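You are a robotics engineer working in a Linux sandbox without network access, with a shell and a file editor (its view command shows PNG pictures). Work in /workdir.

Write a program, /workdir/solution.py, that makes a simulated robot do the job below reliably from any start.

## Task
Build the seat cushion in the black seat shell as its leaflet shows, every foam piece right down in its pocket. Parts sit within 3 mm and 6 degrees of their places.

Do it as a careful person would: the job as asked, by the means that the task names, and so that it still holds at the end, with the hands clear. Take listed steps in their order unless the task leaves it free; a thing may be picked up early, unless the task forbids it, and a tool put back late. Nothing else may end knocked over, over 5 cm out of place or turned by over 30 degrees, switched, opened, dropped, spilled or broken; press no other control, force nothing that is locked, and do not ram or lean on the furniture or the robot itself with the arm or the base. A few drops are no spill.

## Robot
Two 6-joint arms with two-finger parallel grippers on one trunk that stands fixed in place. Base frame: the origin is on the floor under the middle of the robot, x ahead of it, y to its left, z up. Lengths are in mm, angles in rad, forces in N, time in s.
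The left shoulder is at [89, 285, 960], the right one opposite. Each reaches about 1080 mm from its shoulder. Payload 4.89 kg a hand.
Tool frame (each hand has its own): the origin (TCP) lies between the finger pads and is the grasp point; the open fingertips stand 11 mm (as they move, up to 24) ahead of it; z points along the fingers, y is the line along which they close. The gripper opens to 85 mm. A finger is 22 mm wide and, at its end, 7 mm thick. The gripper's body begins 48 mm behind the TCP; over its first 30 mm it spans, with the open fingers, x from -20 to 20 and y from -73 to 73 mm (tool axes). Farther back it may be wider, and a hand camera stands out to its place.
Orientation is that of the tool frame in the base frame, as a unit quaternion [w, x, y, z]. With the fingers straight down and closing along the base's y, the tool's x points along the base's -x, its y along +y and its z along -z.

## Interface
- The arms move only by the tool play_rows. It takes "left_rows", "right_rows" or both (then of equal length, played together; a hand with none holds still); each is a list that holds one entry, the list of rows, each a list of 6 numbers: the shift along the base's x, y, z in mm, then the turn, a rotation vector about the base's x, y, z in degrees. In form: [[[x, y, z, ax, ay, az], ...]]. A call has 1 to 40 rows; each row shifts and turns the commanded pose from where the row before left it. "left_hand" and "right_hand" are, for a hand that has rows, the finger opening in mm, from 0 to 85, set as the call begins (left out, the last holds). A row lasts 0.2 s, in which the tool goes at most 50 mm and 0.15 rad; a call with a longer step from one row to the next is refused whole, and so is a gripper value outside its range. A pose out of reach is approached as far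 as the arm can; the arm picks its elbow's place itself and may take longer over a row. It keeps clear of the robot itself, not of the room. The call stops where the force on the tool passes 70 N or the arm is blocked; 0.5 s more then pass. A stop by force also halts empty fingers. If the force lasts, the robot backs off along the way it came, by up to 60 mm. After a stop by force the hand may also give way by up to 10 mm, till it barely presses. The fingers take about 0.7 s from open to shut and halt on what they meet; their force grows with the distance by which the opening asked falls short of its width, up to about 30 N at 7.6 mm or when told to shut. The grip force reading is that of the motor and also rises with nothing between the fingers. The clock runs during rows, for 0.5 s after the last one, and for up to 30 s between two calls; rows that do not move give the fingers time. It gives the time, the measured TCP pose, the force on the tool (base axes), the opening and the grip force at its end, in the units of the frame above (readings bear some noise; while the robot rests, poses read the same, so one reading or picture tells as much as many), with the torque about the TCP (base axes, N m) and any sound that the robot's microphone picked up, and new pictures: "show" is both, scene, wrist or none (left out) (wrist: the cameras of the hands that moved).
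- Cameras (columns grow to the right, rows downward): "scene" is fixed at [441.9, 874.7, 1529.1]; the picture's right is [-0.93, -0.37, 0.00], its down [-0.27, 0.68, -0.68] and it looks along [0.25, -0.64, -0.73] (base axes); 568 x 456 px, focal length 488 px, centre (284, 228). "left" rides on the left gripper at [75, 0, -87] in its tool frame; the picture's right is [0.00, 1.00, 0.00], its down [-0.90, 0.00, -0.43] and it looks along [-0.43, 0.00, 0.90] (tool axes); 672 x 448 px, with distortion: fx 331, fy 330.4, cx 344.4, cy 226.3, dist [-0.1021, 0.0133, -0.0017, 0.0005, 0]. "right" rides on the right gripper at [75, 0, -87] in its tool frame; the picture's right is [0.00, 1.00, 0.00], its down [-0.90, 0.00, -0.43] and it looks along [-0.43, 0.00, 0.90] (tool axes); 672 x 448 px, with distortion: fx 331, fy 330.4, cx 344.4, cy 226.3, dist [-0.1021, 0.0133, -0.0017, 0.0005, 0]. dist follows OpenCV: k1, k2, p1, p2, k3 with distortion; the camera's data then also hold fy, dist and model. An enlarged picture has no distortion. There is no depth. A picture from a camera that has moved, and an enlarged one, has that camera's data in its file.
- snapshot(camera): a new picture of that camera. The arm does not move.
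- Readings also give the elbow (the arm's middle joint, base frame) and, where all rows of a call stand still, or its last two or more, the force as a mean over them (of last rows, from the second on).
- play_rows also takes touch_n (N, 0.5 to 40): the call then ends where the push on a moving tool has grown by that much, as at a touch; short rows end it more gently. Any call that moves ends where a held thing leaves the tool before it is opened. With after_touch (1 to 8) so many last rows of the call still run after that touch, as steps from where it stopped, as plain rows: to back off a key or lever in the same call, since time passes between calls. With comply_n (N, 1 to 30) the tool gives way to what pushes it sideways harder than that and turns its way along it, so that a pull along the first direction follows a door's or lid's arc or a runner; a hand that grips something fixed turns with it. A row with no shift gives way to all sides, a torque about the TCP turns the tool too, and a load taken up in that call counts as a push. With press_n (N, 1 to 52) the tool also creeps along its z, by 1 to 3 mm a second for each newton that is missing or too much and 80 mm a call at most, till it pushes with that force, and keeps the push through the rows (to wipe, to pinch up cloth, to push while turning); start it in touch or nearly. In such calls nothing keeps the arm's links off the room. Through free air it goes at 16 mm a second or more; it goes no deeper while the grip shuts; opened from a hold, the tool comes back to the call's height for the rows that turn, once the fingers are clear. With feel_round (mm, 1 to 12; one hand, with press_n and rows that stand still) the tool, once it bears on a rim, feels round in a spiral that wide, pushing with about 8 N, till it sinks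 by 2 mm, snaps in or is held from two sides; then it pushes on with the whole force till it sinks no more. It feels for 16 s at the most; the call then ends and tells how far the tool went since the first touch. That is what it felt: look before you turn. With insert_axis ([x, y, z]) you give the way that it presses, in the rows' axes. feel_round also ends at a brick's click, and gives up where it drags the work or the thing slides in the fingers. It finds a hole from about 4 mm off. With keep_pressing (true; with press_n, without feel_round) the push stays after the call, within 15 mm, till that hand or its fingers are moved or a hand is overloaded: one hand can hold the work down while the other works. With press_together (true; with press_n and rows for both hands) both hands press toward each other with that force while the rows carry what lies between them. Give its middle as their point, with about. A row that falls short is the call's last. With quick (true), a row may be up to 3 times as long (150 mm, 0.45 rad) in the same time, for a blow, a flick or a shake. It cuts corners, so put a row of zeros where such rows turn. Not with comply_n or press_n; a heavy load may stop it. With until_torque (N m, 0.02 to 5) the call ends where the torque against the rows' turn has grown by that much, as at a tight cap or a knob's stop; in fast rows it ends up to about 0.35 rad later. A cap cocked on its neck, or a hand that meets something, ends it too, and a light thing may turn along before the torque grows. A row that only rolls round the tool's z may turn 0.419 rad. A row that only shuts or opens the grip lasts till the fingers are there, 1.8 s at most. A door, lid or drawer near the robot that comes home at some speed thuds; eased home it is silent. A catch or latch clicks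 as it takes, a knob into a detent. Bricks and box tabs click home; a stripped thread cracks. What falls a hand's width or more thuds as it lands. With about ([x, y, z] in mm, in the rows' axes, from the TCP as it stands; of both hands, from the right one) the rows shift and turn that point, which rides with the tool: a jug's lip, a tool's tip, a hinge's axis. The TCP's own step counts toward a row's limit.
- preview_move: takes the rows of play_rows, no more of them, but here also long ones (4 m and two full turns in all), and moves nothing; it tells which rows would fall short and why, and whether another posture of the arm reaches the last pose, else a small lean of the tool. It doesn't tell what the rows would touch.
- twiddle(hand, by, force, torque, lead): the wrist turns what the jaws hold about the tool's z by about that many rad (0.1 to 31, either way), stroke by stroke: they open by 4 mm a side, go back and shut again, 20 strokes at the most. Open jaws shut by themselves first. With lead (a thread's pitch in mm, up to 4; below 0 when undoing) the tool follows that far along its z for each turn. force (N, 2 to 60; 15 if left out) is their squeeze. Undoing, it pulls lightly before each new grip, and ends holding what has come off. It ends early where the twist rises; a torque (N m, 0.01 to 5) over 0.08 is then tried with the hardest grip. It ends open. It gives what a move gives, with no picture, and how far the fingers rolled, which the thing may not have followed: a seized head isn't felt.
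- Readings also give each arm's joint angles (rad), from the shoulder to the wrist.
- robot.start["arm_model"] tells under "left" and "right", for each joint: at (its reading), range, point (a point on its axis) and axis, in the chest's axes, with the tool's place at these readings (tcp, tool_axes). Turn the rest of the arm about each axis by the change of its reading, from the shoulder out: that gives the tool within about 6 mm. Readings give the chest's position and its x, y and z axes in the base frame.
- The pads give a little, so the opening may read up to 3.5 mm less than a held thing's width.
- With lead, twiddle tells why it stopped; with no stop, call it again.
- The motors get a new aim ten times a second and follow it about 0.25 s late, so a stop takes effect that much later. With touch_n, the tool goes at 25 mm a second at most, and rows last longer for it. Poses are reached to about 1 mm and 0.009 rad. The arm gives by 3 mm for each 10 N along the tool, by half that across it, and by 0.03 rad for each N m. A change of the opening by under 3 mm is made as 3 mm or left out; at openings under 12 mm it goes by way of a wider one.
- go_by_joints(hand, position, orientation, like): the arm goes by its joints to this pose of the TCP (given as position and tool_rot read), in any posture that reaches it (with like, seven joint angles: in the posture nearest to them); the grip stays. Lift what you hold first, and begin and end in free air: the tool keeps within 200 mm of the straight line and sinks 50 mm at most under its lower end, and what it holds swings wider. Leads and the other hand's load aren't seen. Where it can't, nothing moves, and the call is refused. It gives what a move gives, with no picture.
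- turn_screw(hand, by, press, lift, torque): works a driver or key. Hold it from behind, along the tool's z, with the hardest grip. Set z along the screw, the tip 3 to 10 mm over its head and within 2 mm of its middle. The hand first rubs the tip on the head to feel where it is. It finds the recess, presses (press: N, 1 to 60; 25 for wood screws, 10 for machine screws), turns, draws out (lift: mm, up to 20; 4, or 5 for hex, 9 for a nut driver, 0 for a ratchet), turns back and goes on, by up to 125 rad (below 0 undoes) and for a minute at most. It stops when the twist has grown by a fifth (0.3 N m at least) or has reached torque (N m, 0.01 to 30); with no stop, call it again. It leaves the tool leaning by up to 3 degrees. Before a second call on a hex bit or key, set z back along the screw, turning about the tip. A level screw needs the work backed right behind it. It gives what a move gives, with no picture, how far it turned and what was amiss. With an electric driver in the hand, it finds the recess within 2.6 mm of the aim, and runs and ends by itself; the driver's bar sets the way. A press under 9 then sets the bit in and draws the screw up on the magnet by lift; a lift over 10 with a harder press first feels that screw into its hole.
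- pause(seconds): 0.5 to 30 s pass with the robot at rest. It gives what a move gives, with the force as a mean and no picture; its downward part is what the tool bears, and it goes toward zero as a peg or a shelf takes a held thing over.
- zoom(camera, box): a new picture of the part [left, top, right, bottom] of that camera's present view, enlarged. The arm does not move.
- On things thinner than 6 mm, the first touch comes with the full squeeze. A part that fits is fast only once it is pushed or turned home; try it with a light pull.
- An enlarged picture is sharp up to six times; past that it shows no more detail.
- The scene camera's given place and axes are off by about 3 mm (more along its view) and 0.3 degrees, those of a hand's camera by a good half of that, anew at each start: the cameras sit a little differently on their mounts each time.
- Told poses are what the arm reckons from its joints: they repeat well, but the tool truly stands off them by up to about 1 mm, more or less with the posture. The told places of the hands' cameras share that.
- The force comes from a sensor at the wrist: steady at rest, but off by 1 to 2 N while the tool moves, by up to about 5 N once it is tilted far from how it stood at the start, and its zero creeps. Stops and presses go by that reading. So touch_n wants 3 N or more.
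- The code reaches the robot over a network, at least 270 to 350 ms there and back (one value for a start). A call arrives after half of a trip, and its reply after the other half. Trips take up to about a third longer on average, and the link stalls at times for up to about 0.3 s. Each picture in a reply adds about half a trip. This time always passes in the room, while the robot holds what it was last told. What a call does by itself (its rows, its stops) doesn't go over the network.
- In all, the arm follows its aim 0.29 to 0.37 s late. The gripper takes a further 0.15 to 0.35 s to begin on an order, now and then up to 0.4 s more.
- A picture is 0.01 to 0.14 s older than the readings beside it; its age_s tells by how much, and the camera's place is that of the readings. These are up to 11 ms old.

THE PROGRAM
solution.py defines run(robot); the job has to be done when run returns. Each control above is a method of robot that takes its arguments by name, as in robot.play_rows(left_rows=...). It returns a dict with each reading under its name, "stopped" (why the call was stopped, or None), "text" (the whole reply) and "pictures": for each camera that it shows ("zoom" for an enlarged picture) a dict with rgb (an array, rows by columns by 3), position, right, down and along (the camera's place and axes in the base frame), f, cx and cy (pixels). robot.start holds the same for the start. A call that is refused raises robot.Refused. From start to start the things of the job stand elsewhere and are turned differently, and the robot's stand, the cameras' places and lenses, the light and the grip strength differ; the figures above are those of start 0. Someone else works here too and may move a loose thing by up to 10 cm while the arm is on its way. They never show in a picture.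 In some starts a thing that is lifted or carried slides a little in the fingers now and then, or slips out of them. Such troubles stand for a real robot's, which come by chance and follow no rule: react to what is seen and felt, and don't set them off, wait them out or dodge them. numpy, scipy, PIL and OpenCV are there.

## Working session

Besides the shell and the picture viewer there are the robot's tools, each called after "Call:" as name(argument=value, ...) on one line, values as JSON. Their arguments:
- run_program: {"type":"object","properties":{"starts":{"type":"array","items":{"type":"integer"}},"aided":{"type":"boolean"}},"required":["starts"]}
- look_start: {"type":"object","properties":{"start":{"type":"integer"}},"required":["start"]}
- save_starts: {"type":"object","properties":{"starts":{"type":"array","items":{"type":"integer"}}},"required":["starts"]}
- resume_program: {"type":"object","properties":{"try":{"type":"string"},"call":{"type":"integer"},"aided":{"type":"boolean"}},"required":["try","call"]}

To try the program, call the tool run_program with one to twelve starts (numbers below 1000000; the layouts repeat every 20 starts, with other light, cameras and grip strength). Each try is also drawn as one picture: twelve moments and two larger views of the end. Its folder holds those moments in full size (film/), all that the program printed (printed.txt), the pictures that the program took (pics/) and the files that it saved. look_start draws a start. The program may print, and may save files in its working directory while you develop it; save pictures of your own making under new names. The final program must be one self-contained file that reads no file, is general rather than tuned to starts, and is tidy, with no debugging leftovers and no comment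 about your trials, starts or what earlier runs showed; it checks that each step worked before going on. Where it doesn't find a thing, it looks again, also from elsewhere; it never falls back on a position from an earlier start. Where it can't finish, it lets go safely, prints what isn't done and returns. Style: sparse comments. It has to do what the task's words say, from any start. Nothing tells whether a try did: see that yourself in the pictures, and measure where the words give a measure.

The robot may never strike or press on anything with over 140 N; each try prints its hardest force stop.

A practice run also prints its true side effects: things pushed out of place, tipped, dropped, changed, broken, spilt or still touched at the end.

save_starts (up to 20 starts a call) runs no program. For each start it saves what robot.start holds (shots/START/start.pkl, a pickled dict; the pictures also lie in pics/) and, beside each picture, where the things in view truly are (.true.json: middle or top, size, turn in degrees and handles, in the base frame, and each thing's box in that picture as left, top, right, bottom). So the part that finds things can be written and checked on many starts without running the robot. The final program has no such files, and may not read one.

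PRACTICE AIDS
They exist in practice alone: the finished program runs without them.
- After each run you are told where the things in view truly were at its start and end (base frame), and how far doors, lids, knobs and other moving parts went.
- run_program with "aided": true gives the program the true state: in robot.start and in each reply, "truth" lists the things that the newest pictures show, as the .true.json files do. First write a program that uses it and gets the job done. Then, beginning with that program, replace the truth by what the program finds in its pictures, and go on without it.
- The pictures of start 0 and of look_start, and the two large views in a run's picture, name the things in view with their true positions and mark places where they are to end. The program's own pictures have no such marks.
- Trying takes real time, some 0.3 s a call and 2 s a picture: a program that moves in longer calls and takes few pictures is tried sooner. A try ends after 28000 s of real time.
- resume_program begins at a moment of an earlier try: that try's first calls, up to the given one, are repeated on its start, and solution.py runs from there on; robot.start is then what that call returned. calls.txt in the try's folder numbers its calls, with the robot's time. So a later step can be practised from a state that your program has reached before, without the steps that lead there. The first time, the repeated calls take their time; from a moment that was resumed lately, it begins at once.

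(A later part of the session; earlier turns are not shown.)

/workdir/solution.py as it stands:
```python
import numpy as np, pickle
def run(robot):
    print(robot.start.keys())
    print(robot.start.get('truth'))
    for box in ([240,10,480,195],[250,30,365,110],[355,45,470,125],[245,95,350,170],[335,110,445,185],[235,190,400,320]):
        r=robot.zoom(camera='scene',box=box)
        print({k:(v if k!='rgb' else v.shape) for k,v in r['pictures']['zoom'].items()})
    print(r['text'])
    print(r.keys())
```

Call:
run_program(starts=[18], aided=true)

```text
start 18: the program ran to its end; ended at 3 s after 6 calls; force stops 0; side effects: none; picture: runs/003_start18/film.png
truly, at the start (base frame, mm): black seat shell middle [579.0, 260.0, 748.0], turned -90.0 degrees; green foam cell middle [770.0, 586.0, 768.0], turned 167.0 degrees; blue foam cell middle [652.0, 654.0, 765.0], turned -176.0 degrees; green foam cell middle [751.0, 150.0, 768.0], turned -132.0 degrees; green foam cell middle [648.0, 572.0, 768.0], turned 117.0 degrees; green foam cell middle [625.0, -103.0, 768.0], turned -104.0 degrees; yellow foam cell middle [748.0, 348.0, 762.0], turned 16.0 degrees; blue foam cell middle [452.0, 488.0, 765.0], turned 25.0 degrees; green foam cell middle [751.0, 240.0, 768.0], turned -28.0 degrees; blue foam cell middle [526.0, 627.0, 765.0], turned 128.0 degrees; yellow foam cell middle [498.0, -77.0, 762.0], turned -93.0 degrees; yellow foam cell middle [685.0, 462.0, 762.0], turned -69.0 degrees; blue foam cell middle [543.0, 489.0, 765.0], turned -99.0 degrees; grey hip guide middle [509.0, 27.0, 781.0], turned 98.0 degrees; grey hip guide middle [628.0, 28.0, 781.0], turned 138.0 degrees; orange knee pommel middle [729.0, -82.0,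 782.0], turned 142.0 degrees
truly, at the end (base frame, mm): black seat shell middle [579.0, 260.0, 748.0], turned -90.0 degrees; green foam cell middle [770.0, 586.0, 768.0], turned 167.0 degrees; blue foam cell middle [652.0, 654.0, 765.0], turned -176.0 degrees; green foam cell middle [751.0, 150.0, 768.0], turned -132.0 degrees; green foam cell middle [648.0, 572.0, 768.0], turned 117.0 degrees; green foam cell middle [625.0, -103.0, 768.0], turned -104.0 degrees; yellow foam cell middle [748.0, 348.0, 762.0], turned 16.0 degrees; blue foam cell middle [452.0, 488.0, 765.0], turned 25.0 degrees; green foam cell middle [751.0, 240.0, 768.0], turned -28.0 degrees; blue foam cell middle [526.0, 627.0, 765.0], turned 128.0 degrees; yellow foam cell middle [498.0, -77.0, 762.0], turned -93.0 degrees; yellow foam cell middle [685.0, 462.0, 762.0], turned -69.0 degrees; blue foam cell middle [543.0, 489.0, 765.0], turned -99.0 degrees; grey hip guide middle [509.0, 27.0, 781.0], turned 98.0 degrees; grey hip guide middle [628.0, 28.0, 781.0], turned 138.0 degrees; orange knee pommel middle [729.0, -82.0, 782.0], turned 142.0 degrees
size': [52.0, 52.0, 44.0], 'yaw': -93.0, 'tilt': 0, 'foot_top_z': [740.0, 784.0]}, {'name': 'yellow foam cell', 'centre': [685.0, 462.0, 762.0], 'size': [52.0, 52.0, 44.0], 'yaw': -69.0, 'tilt': 0, 'foot_top_z': [740.0, 784.0]}, {'name': 'blue foam cell', 'centre': [543.0, 489.0, 765.0], 'size': [52.0, 52.0, 50.0], 'yaw': -99.0, 'tilt': 0, 'foot_top_z': [740.0, 790.0]}, {'name': 'grey hip guide', 'centre': [509.0, 27.0, 781.0], 'size': [24.0, 110.0, 82.0], 'yaw': 98.0, 'tilt': 0, 'foot_top_z': [740.0, 822.0]}, {'name': 'grey hip guide', 'centre': [628.0, 28.0, 781.0], 'size': [24.0, 110.0, 82.0], 'yaw': 138.0, 'tilt': 0, 'foot_top_z': [740.0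, 822.0]}, {'name': 'orange knee pommel', 'centre': [729.0, -82.0, 782.0], 'size': [52.0, 36.0, 85.0], 'yaw': 142.0, 'tilt': 0, 'foot_top_z': [740.0, 825.0]}]
{'position': array([ 230.4,  257.1, 1765.8]), 'right': array([ 0.2051, -0.9787,  0.    ]), 'down': array([-0.905 , -0.1897, -0.3808]), 'along': array([ 0.3727,  0.0781, -0.9247]), 'f': 1168.0, 'cx': 104.1, 'cy': 525.0, 'age_s': 0.095, 'rgb': (456, 568, 3)}
{'position': array([ 230.4,  257.1, 1765.8]), 'right': array([ 0.2051, -0.9787,  0.    ]), 'down': array([-0.905 , -0.1897, -0.3808]), 'along': array([ 0.3727,  0.0781, -0.9247]), 'f': 2437.6, 'cx': 167.9, 'cy': 1008.4, 'age_s': 0.051, 'rgb': (456, 568, 3)}
{'position': array([ 230.4,  257.1, 1765.8]), 'right': array([ 0.2051, -0.9787,  0.    ]), 'down': array([-0.905 , -0.1897, -0.3808]), 'along': array([ 0.3727,  0.0781, -0.9247]), 'f': 2437.6, 'cx': -350.7, 'cy': 934.3, 'age_s': 0.068, 'rgb': (456, 568, 3)}
{'position': array([ 230.4,  257.1, 1765.8]), 'right': array([ 0.2051, -0.9787,  0.    ]), 'down': array([-0.905 , -0.1897, -0.3808]), 'along': array([ 0.3727,  0.0781, -0.9247]), 'f': 2669.7, 'cx': 211.0, 'cy': 744.6, 'age_s': 0.101, 'rgb': (456, 568, 3)}
{'position': array([ 230.4,  257.1, 1765.8]), 'right': array([ 0.2051, -0.9787,  0.    ]), 'down': array([-0.905 , -0.1897, -0.3808]), 'along': array([ 0.3727,  0.0781, -0.9247]), 'f': 2548.4, 'cx': -263.3, 'cy': 643.7, 'age_s': 0.058, 'rgb': (456, 568, 3)}
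{'position': array([ 230.4,  257.1, 1765.8]), 'right': array([ 0.2051, -0.9787,  0.    ]), 'down': array([-0.905 , -0.1897, -0.3808]), 'along': array([ 0.3727,  0.0781, -0.9247]), 'f': 1698.9, 'cx': 168.7, 'cy': 135.1, 'age_s': 0.102, 'rgb': (456, 568, 3)}
3.44 times; it has an f, cx and cy of its own
dict_keys(['stopped', 'text', '3.44 times; it has an f, cx and cy of its own', 'truth', 'pictures'])
```

```bash
cd /workdir; ls -R runs/003_start18; cat runs/003_start18/calls.txt; cat > grid.py <<'E'
import sys, numpy as np
from PIL import Image
out=sys.argv[1]; n=int(sys.argv[2]); ims=[Image.open(f).convert('RGB') for f in sys.argv[3:]]
w=max(i.width for i in ims); h=max(i.height for i in ims)
G=Image.new('RGB',(w*n,h*((len(ims)+n-1)//n)))
for k,i in enumerate(ims): G.paste(i,(w*(k%n),h*(k//n)))
G.save(out)
E
python3 grid.py view/a.png 3 runs/003_start18/pics/*zoom*.png
```

```text
runs/003_start18:
calls.txt
film
film.png
pics
printed.txt
solution.py

runs/003_start18/film:
00_0s.png
01_0s.png
02_0s.png
03_0s.png
04_0s.png
05_0s.png
06_3s.png
07_3s.png
08_3s.png
09_3s.png
10_3s.png
11_3s.png

runs/003_start18/pics:
000_left.json
000_left.png
000_right.json
000_right.png
000_scene.json
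000_scene.png
001_zoom.json
001_zoom.png
002_zoom.json
002_zoom.png
003_zoom.json
003_zoom.png
004_zoom.json
004_zoom.png
005_zoom.json
005_zoom.png
006_zoom.json
006_zoom.png
1 0.2 s zoom
2 0.7 s zoom
3 1.2 s zoom
4 1.7 s zoom
5 2.2 s zoom
6 2.7 s zoom
```

View /workdir/view/a.png

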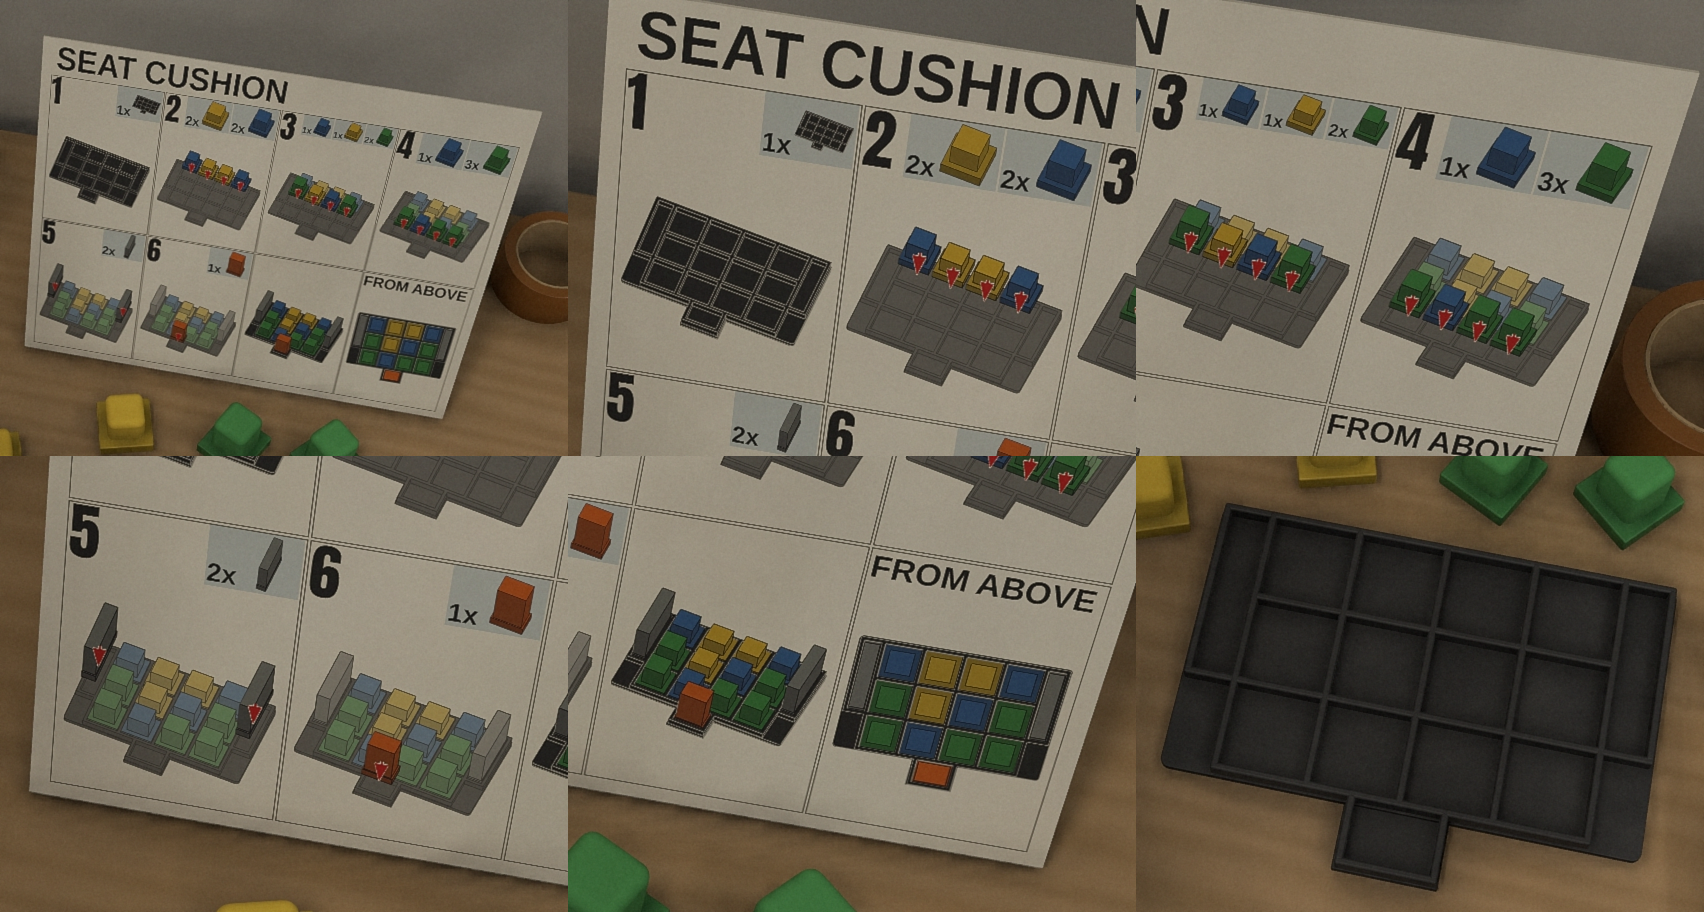

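View /workdir/runs/003_start18/film.png

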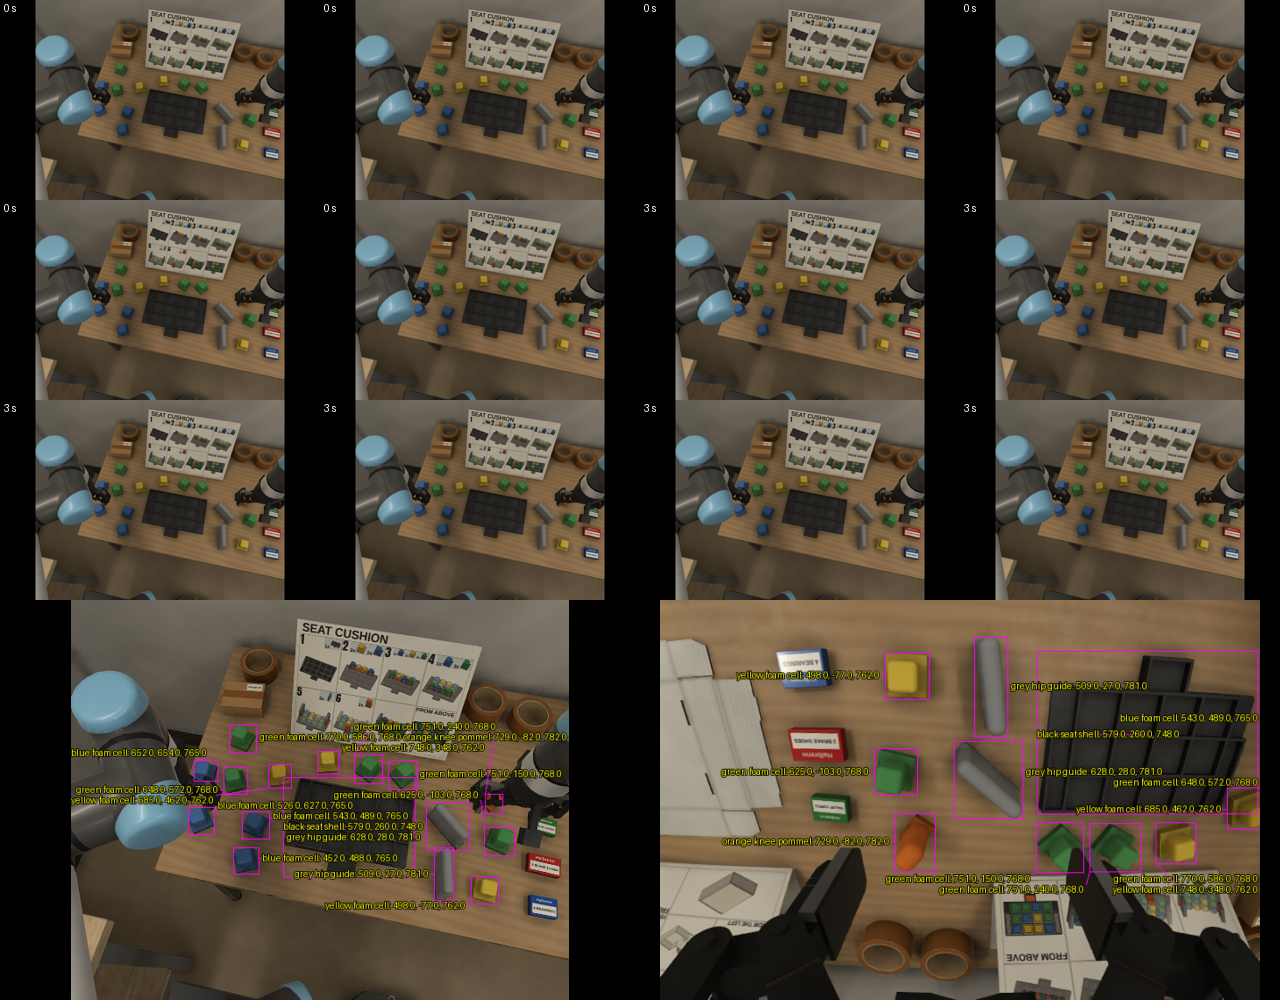

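```bash
cd /workdir; cat > leaf.py <<'E'
import pickle, numpy as np, cv2
from PIL import Image
P={0:(180,135),1:(253,140),2:(290,92),3:(425,238),4:(302,90),5:(287,112),6:(440,150),7:(190,100),8:(128,170),9:(420,232),10:(392,215),11:(412,228),12:(342,85),13:(245,162),14:(202,142),15:(186,142),16:(400,92),17:(262,158),18:(410,152),19:(430,258)}
T=[]
for i in range(20):
    im=pickle.load(open(f'shots/{i}/start.pkl','rb'))['pictures']['scene']['rgb']
    c=cv2.getRectSubPix(im,(70,70),P[i]); c=cv2.resize(c,None,fx=4.5,fy=4.5,interpolation=cv2.INTER_CUBIC)
    c=np.clip(c*(220/np.percentile(c,95)),0,255).astype(np.uint8)
    cv2.putText(c,str(i),(5,25),0,1,(255,0,0),2); T.append(c)
Image.fromarray(np.vstack([np.hstack(T[k*5:k*5+5]) for k in range(4)])).save('view/a.png')
E
python3 leaf.py
```

```text
(no output)
```

View /workdir/view/a.png

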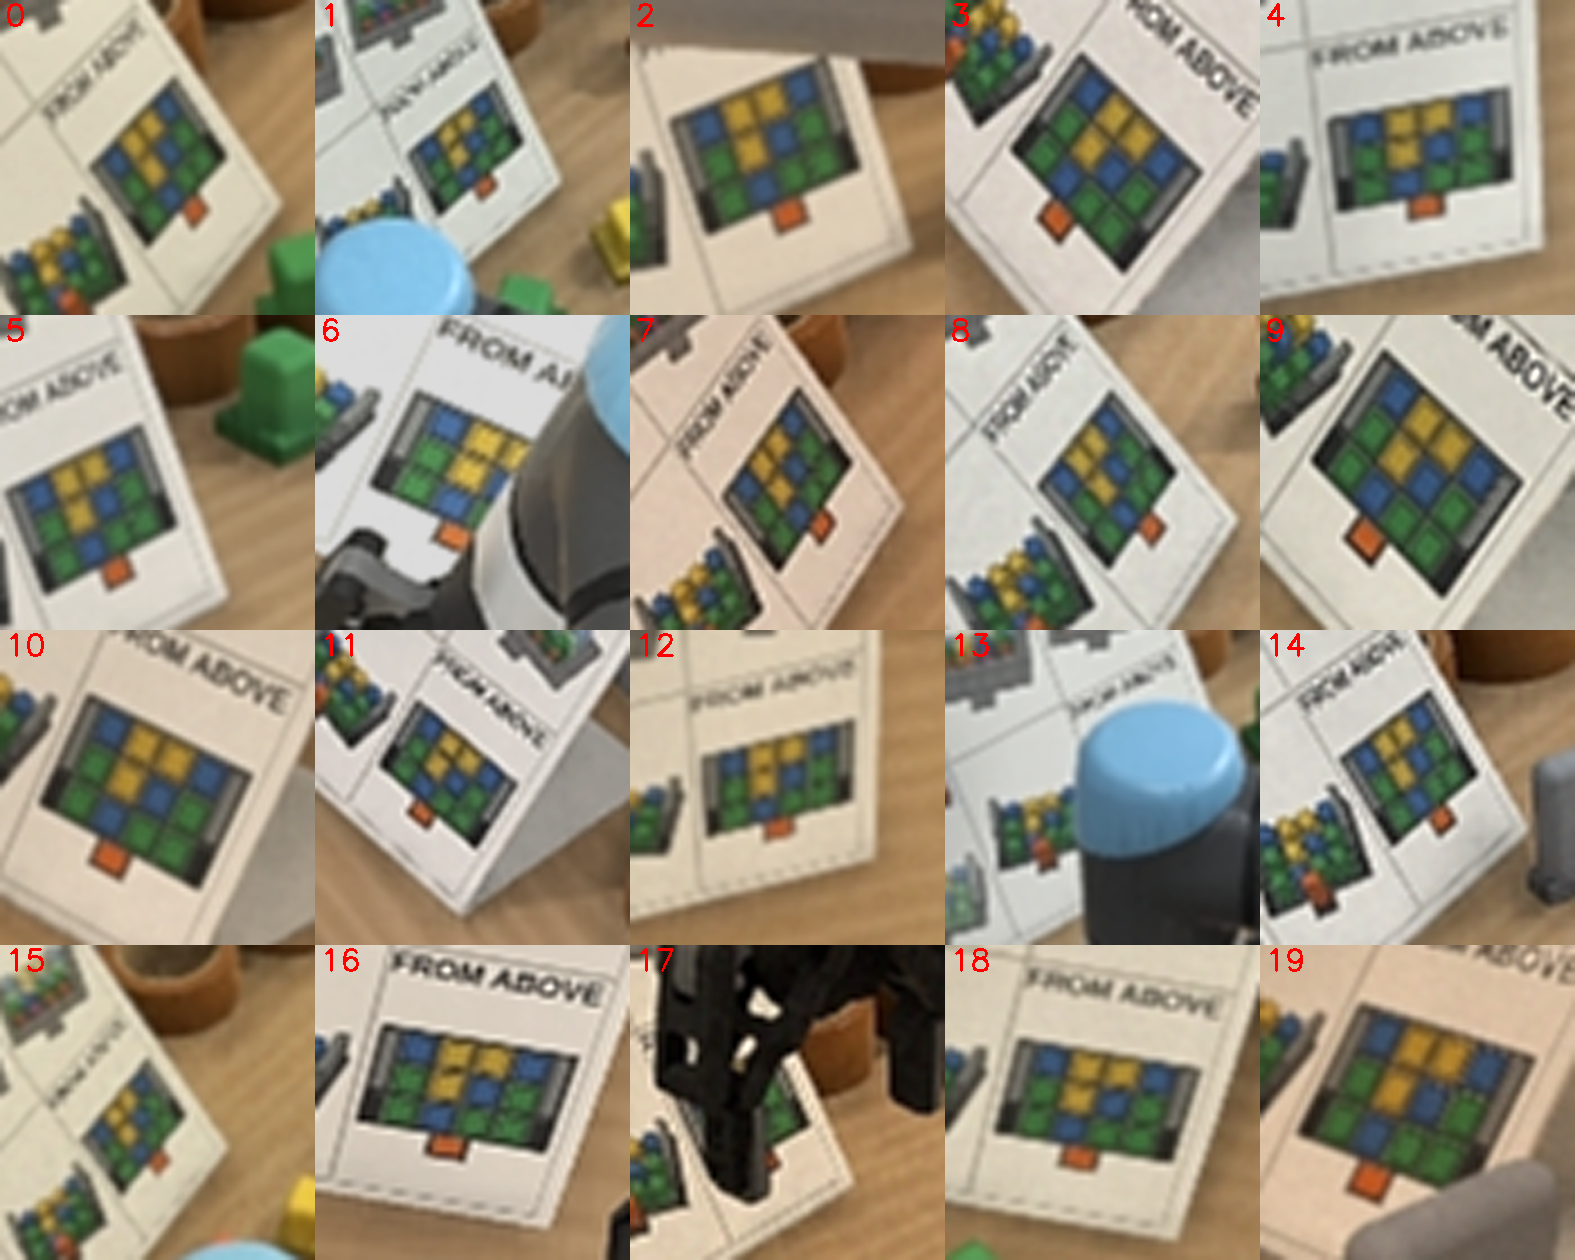

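```bash
cd /workdir; cat > tr.py <<'E'
import json, numpy as np
def truth(i):
    T={}
    for c in ['scene','left','right']:
        for t in json.load(open(f'/workdir/shots/{i}/pics/000_{c}.true.json'))['things']:
            T[(t['name'],tuple(t['centre']))]=t
    return list(T.values())
E
python3 - <<'E'
from tr import *
for i in range(20):
    T=truth(i); L=np.array([60,420.]); R=np.array([60,-420.])
    sh=[t for t in T if 'shell' in t['name']][0]; a=np.radians(sh['yaw']); Rm=np.array([[np.cos(a),-np.sin(a)],[np.sin(a),np.cos(a)]])
    pk=np.array([[x,y] for x in (-135,-87,-29,29,87,135) for y in (-37,21,79)])@Rm.T+sh['centre'][:2]
    dl=np.linalg.norm(pk-L,axis=1); dr=np.linalg.norm(pk-R,axis=1)
    s=''
    P=np.array([t['centre'][:2] for t in T if t is not sh])
    for t in T:
        if t is sh: continue
        p=np.array(t['centre'][:2]); l,r=np.linalg.norm(p-L),np.linalg.norm(p-R)
        if l>900: s+=f" {t['name'][:4]}({l:.0f},{r:.0f})"
    D=np.linalg.norm(P[:,None]-P[None],axis=2)+np.eye(len(P))*999
    print(i,f'pockets L {dl.min():.0f}-{dl.max():.0f} R {dr.min():.0f}-{dr.max():.0f} minL {np.linalg.norm(P-L,axis=1).min():.0f} mind {D.min():.0f}',s)
E
```

```text
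0 pockets L 626-812 R 801-1070 minL 519 mind 88  gree(942,943) gree(932,1008) yell(981,891)
1 pockets L 498-717 R 656-932 minL 401 mind 75  oran(1017,837)
2 pockets L 498-717 R 656-932 minL 389 mind 77  grey(943,838)
3 pockets L 644-846 R 773-1035 minL 539 mind 92  gree(918,1035) gree(1083,993) oran(973,774)
4 pockets L 409-646 R 510-801 minL 307 mind 80  yell(939,645)
5 pockets L 411-662 R 546-827 minL 293 mind 77  gree(954,781)
6 pockets L 450-689 R 573-853 minL 302 mind 83  oran(941,704)
7 pockets L 556-849 R 732-1020 minL 487 mind 69  yell(904,736) oran(914,858)
8 pockets L 658-834 R 758-1034 minL 496 mind 85  gree(982,801) oran(1023,885)
9 pockets L 538-749 R 704-975 minL 421 mind 77  gree(915,836) grey(1007,804)
10 pockets L 420-668 R 549-831 minL 289 mind 82  gree(979,717)
11 pockets L 428-640 R 645-930 minL 329 mind 71 
12 pockets L 494-694 R 708-987 minL 449 mind 72 
13 pockets L 381-670 R 666-883 minL 351 mind 87 
14 pockets L 537-734 R 727-1003 minL 471 mind 83  oran(931,809)
15 pockets L 546-759 R 694-965 minL 442 mind 80  grey(935,793)
16 pockets L 386-614 R 536-829 minL 306 mind 79  oran(903,602)
17 pockets L 533-712 R 762-1041 minL 405 mind 90  grey(925,800)
18 pockets L 483-667 R 728-1011 minL 398 mind 82 
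19 pockets L 357-650 R 708-955 minL 348 mind 71 
```

```bash
cd /workdir; cat > xlib.py <<'E'
import numpy as np
from scipy.spatial.transform import Rotation as Rot
def quat(q): return Rot.from_quat([q[1],q[2],q[3],q[0]]).as_matrix()
def down(yaw,tilt=0):
    return (Rot.from_euler('z',yaw,degrees=True)*Rot.from_euler('y',180-tilt,degrees=True)).as_matrix()
class X:
    def __init__(s,robot): s.r=robot; s.st=dict(robot.start)
    def pose(s,h): return np.array(s.st[h+'_position'],float), quat(s.st[h+'_tool_rot'])
    def move(s,h,p,R=None,step=45,**k):
        p0,R0=s.pose(h); R=R0 if R is None else R
        d=np.array(p)-p0; w=Rot.from_matrix(R@R0.T).as_rotvec()
        n=int(max(1,np.ceil(np.linalg.norm(d)/step),np.ceil(np.linalg.norm(w)/0.14)))
        rows=[[*map(float,d/n),*map(float,np.degrees(w)/n)]]*n
        if 'width' in k: k[h+'_hand']=k.pop('width')
        r=s.r.play_rows(**{h+'_rows':[rows]},**k); s.st.update(r)
        p1,R1=s.pose(h)
        print(h,np.round(p,1),'err',np.round(p1-p,1),np.round(np.degrees(Rot.from_matrix(R1@R.T).as_rotvec()),2),'F',r[h+'_wrist_force'],'w',r[h+'_width'],r[h+'_gripper_force'],r['stopped'],'t',r['time_s'])
        return r
E
cat xlib.py > solution.py; cat >> solution.py <<'E'
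def run(robot):
    x=X(robot)
    r=x.move('left',[600,260,960],down(0),show='wrist'); print(r['text'])
    robot.zoom(camera='left',box=[150,0,540,260])
    x.move('left',[600,260,860],down(0),show='wrist')
    robot.zoom(camera='left',box=[150,0,540,260])
    x.move('left',[600,260,900],down(0))
    x.move('left',[452,488,900],down(25))
    x.move('left',[452,488,850],down(25),show='wrist')
    robot.zoom(camera='left',box=[250,100,440,226])
    x.move('left',[452,488,800],down(25),show='wrist')
    x.move('left',[452,488,772],down(25),show='wrist')
    r=x.move('left',[452,488,772],down(25),show='wrist',width=0); print(r['text'])
    x.move('left',[452,488,772],down(25),show='wrist')
    x.move('left',[452,488,860],down(25),show='wrist')
    robot.zoom(camera='left',box=[200,150,490,400])
    x.move('left',[452,488,776],down(25))
    r=x.move('left',[452,488,766],down(25),step=1,touch_n=5,show='wrist');print(r['text'])
    x.move('left',x.pose('left')[0],down(25),width=60)
    x.move('left',[452,488,950],down(25),show='wrist')
    x.move('right',[560,0,920],down(0),show='wrist')
    x.move('right',[729,-82,900],down(0),show='wrist')
    robot.zoom(camera='right',box=[250,80,440,226])
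    x.move('right',[628,28,900],down(48),show='wrist')
    robot.zoom(camera='right',box=[220,50,470,260])
E
```

```text
(no output)
```

Call:
run_program(starts=[18], aided=true)

```text
start 18: the program ran to its end; ended at 35 s after 23 calls; force stops 0; side effects: none; picture: runs/004_start18/film.png
truly, at the start (base frame, mm): black seat shell middle [579.0, 260.0, 748.0], turned -90.0 degrees; green foam cell middle [770.0, 586.0, 768.0], turned 167.0 degrees; blue foam cell middle [652.0, 654.0, 765.0], turned -176.0 degrees; green foam cell middle [751.0, 150.0, 768.0], turned -132.0 degrees; green foam cell middle [648.0, 572.0, 768.0], turned 117.0 degrees; green foam cell middle [625.0, -103.0, 768.0], turned -104.0 degrees; yellow foam cell middle [748.0, 348.0, 762.0], turned 16.0 degrees; blue foam cell middle [452.0, 488.0, 765.0], turned 25.0 degrees; green foam cell middle [751.0, 240.0, 768.0], turned -28.0 degrees; blue foam cell middle [526.0, 627.0, 765.0], turned 128.0 degrees; yellow foam cell middle [498.0, -77.0, 762.0], turned -93.0 degrees; yellow foam cell middle [685.0, 462.0, 762.0], turned -69.0 degrees; blue foam cell middle [543.0, 489.0, 765.0], turned -99.0 degrees; grey hip guide middle [509.0, 27.0, 781.0], turned 98.0 degrees; grey hip guide middle [628.0, 28.0, 781.0], turned 138.0 degrees; orange knee pommel middle [729.0, -82.0, 782.0], turned 142.0 degrees
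truly, at the end (base frame, mm): black seat shell middle [579.0, 260.0, 748.0], turned -90.0 degrees; green foam cell middle [770.0, 586.0, 768.0], turned 167.0 degrees; blue foam cell middle [652.0, 654.0, 765.0], turned -176.0 degrees; green foam cell middle [751.0, 150.0, 768.0], turned -132.0 degrees; green foam cell middle [648.0, 572.0, 768.0], turned 117.0 degrees; green foam cell middle [625.0, -103.0, 768.0], turned -104.0 degrees; yellow foam cell middle [748.0, 348.0, 762.0], turned 16.0 degrees; blue foam cell middle [452.0, 488.0, 765.0], turned 25.0 degrees; green foam cell middle [751.0, 240.0, 768.0], turned -28.0 degrees; blue foam cell middle [526.0, 627.0, 765.0], turned 128.0 degrees; yellow foam cell middle [498.0, -77.0, 762.0], turned -93.0 degrees; yellow foam cell middle [685.0, 462.0, 762.0], turned -69.0 degrees; blue foam cell middle [543.0, 489.0, 765.0], turned -99.0 degrees; grey hip guide middle [509.0, 27.0, 781.0], turned 98.0 degrees; grey hip guide middle [628.0, 28.0, 781.0], turned 138.0 degrees; orange knee pommel middle [729.0, -82.0, 782.0], turned 142.0 degrees
079]
left_elbow: [160.0, 467.8, 1370.1]
right_position: [560.8, -2.0, 1061.4]
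right_tool_rot: [0.001, 0.0, 1.0, 0.0]
right_wrist_force: [-0.5, 0.3, -0.1]
right_ft_torque: [-0.04, -0.08, -0.01]
right_width: 85.1
right_gripper_force: 0.0
right_joint angles: [0.489, 0.36, 0.0, 1.349, 1.712, 1.571, 0.489]
right_elbow: [188.9, -343.0, 1358.1]
left joints allow a turn about the tool's z of: [2.967, -3.142]
chest position: [-0.1, -0.4, 960.1]
chest axes: [[1.0, 0.0, 0.0], [0.0, 1.0, 0.0], [0.0, 0.0, 1.0]]
left [452 488 772] err [0.5 0.  0.6] [-0.02  0.11  0.07] F [-0.4, -0.3, 3.0] w 39.2 18.6 None t 17.7
left [452 488 860] err [-1.   0.  -1.2] [ 0.07 -0.34 -0.04] F [-0.2, -0.4, -1.1] w 38.9 18.2 None t 19.2
left [452 488 776] err [ 0.4 -0.8  0.8] [-0.    0.   -0.04] F [0.0, -0.3, -0.2] w 38.9 18.4 None t 21.3
left [452 488 766] err [0.5 0.3 6.4] [-0.02  0.11 -0.04] F [-0.5, -0.7, 0.4] w 39.2 18.3 stopped in row 7 (left hand): the force on the tool changed by as much as was asked; the commanded pose now lies on the row's line, as far along as the tool got t 23.6
time_s: 23.6
left_position: [452.5, 488.3, 772.4]
left_tool_rot: [-0.001, -0.216, 0.976, 0.0]
left_wrist_force: [-0.5, -0.7, 0.4]
left_ft_torque: [0.11, -0.08, 0.0]
left_width: 39.2
left_gripper_force: 18.3
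left_joint angles: [-0.517, 0.264, 0.0, 2.445, 2.707, 1.571, -0.079]
left_elbow: [160.0, 469.0, 1370.1]
right_position: [560.8, -2.0, 1061.5]
right_tool_rot: [0.001, 0.0, 1.0, 0.0]
right_wrist_force: [0.2, 0.8, -0.2]
right_ft_torque: [-0.1, 0.02, 0.0]
right_width: 85.1
right_gripper_force: 0.1
right_joint angles: [0.489, 0.36, 0.0, 1.349, 1.712, 1.571, 0.489]
right_elbow: [189.0, -343.1, 1358.1]
left joints allow a turn about the tool's z of: [2.967, -3.142]
chest position: [-0.1, -0.4, 960.1]
chest axes: [[1.0, 0.0, 0.0], [0.0, 1.0, 0.0], [0.0, 0.0, 1.0]]
stopped in row 7 (left hand): the force on the tool changed by as much as was asked; the commanded pose now lies on the row's line, as far along as the tool got
left [452.5 488.3 772.4] err [0. 0. 0.] [-0.02  0.11 -0.04] F [-0.3, -0.5, -0.1] w 60.5 0.0 None t 25.6
left [452 488 950] err [-0.1 -0.3 -0.4] [ 0.02 -0.11 -0.04] F [-0.2, 0.1, -1.0] w 60.5 0.0 None t 27.4
right [560   0 920] err [0.1 0.1 0. ] [0. 0. 0.] F [-0.7, 0.1, 0.1] w 85.1 0.0 None t 29.4
right [729 -82 900] err [-0.3  0.1  0.1] [0.11 0.11 0.  ] F [-0.5, 0.4, 0.4] w 85.1 0.1 None t 31.5
right [628  28 900] err [0.5 0.1 0.1] [-0.17 -0.45  0.16] F [-0.2, 0.1, 0.1] w 85.1 0.0 None t 34.4
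```

```bash
cd /workdir; D=runs/004_start18; grep -E '^(left|right) \[' $D/printed.txt | head -9; ls $D/pics/*.png | tr '\n' ' '; F=($(ls $D/pics/*.png | tail -n +4)); python3 grid.py view/a.png 3 ${F[@]:0:9};  python3 grid.py view/b.png 3 ${F[@]:9}
```

```text
left [600 260 960] err [-0.6 -0.8  0. ] [0.23 0.23 0.  ] F [-0.4, -0.4, -0.6] w 85.1 0.0 None t 2.5
left [600 260 860] err [0.1 0.9 0.5] [-0.34 -0.34 -0.  ] F [-0.4, 0.0, -0.2] w 85.1 0.0 None t 4.7
left [600 260 900] err [ 0.3 -0.1 -0.1] [0.11 0.23 0.  ] F [-0.5, -0.3, -0.3] w 85.1 0.1 None t 6.6
left [452 488 900] err [-0.4 -0.3 -0.9] [ 0.1  -0.45 -0.15] F [0.2, -0.8, -0.2] w 85.1 0.1 None t 9.0
left [452 488 850] err [ 0.3 -0.1 -0.2] [ 0.17  0.27 -0.18] F [-0.2, -0.6, -0.2] w 85.1 0.0 None t 10.4
left [452 488 800] err [-0.1  0.6  1.1] [-0.25  0.06  0.29] F [-0.5, 0.0, -0.1] w 85.1 0.1 None t 12.4
left [452 488 772] err [-0.4  0.  -0.5] [ 0.11  0.02 -0.04] F [-0.1, -0.5, 0.0] w 85.1 0.1 None t 14.0
left [452 488 772] err [0.5 0.1 0.5] [-0.02  0.11  0.07] F [-0.4, -0.2, 1.1] w 39.2 19.9 None t 16.3
left [452 488 772] err [0.5 0.  0.6] [-0.02  0.11  0.07] F [-0.4, -0.3, 3.0] w 39.2 18.6 None t 17.7
runs/004_start18/pics/000_left.png runs/004_start18/pics/000_right.png runs/004_start18/pics/000_scene.png runs/004_start18/pics/001_left.png runs/004_start18/pics/002_zoom.png runs/004_start18/pics/003_left.png runs/004_start18/pics/004_zoom.png runs/004_start18/pics/008_left.png runs/004_start18/pics/010_zoom.png runs/004_start18/pics/011_left.png runs/004_start18/pics/012_left.png runs/004_start18/pics/013_left.png runs/004_start18/pics/015_left.png runs/004_start18/pics/016_left.png runs/004_start18/pics/017_zoom.png runs/004_start18/pics/019_left.png runs/004_start18/pics/022_left.png runs/004_start18/pics/023_right.png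 runs/004_start18/pics/025_right.png runs/004_start18/pics/026_zoom.png runs/004_start18/pics/027_right.png runs/004_start18/pics/029_zoom.png 
```

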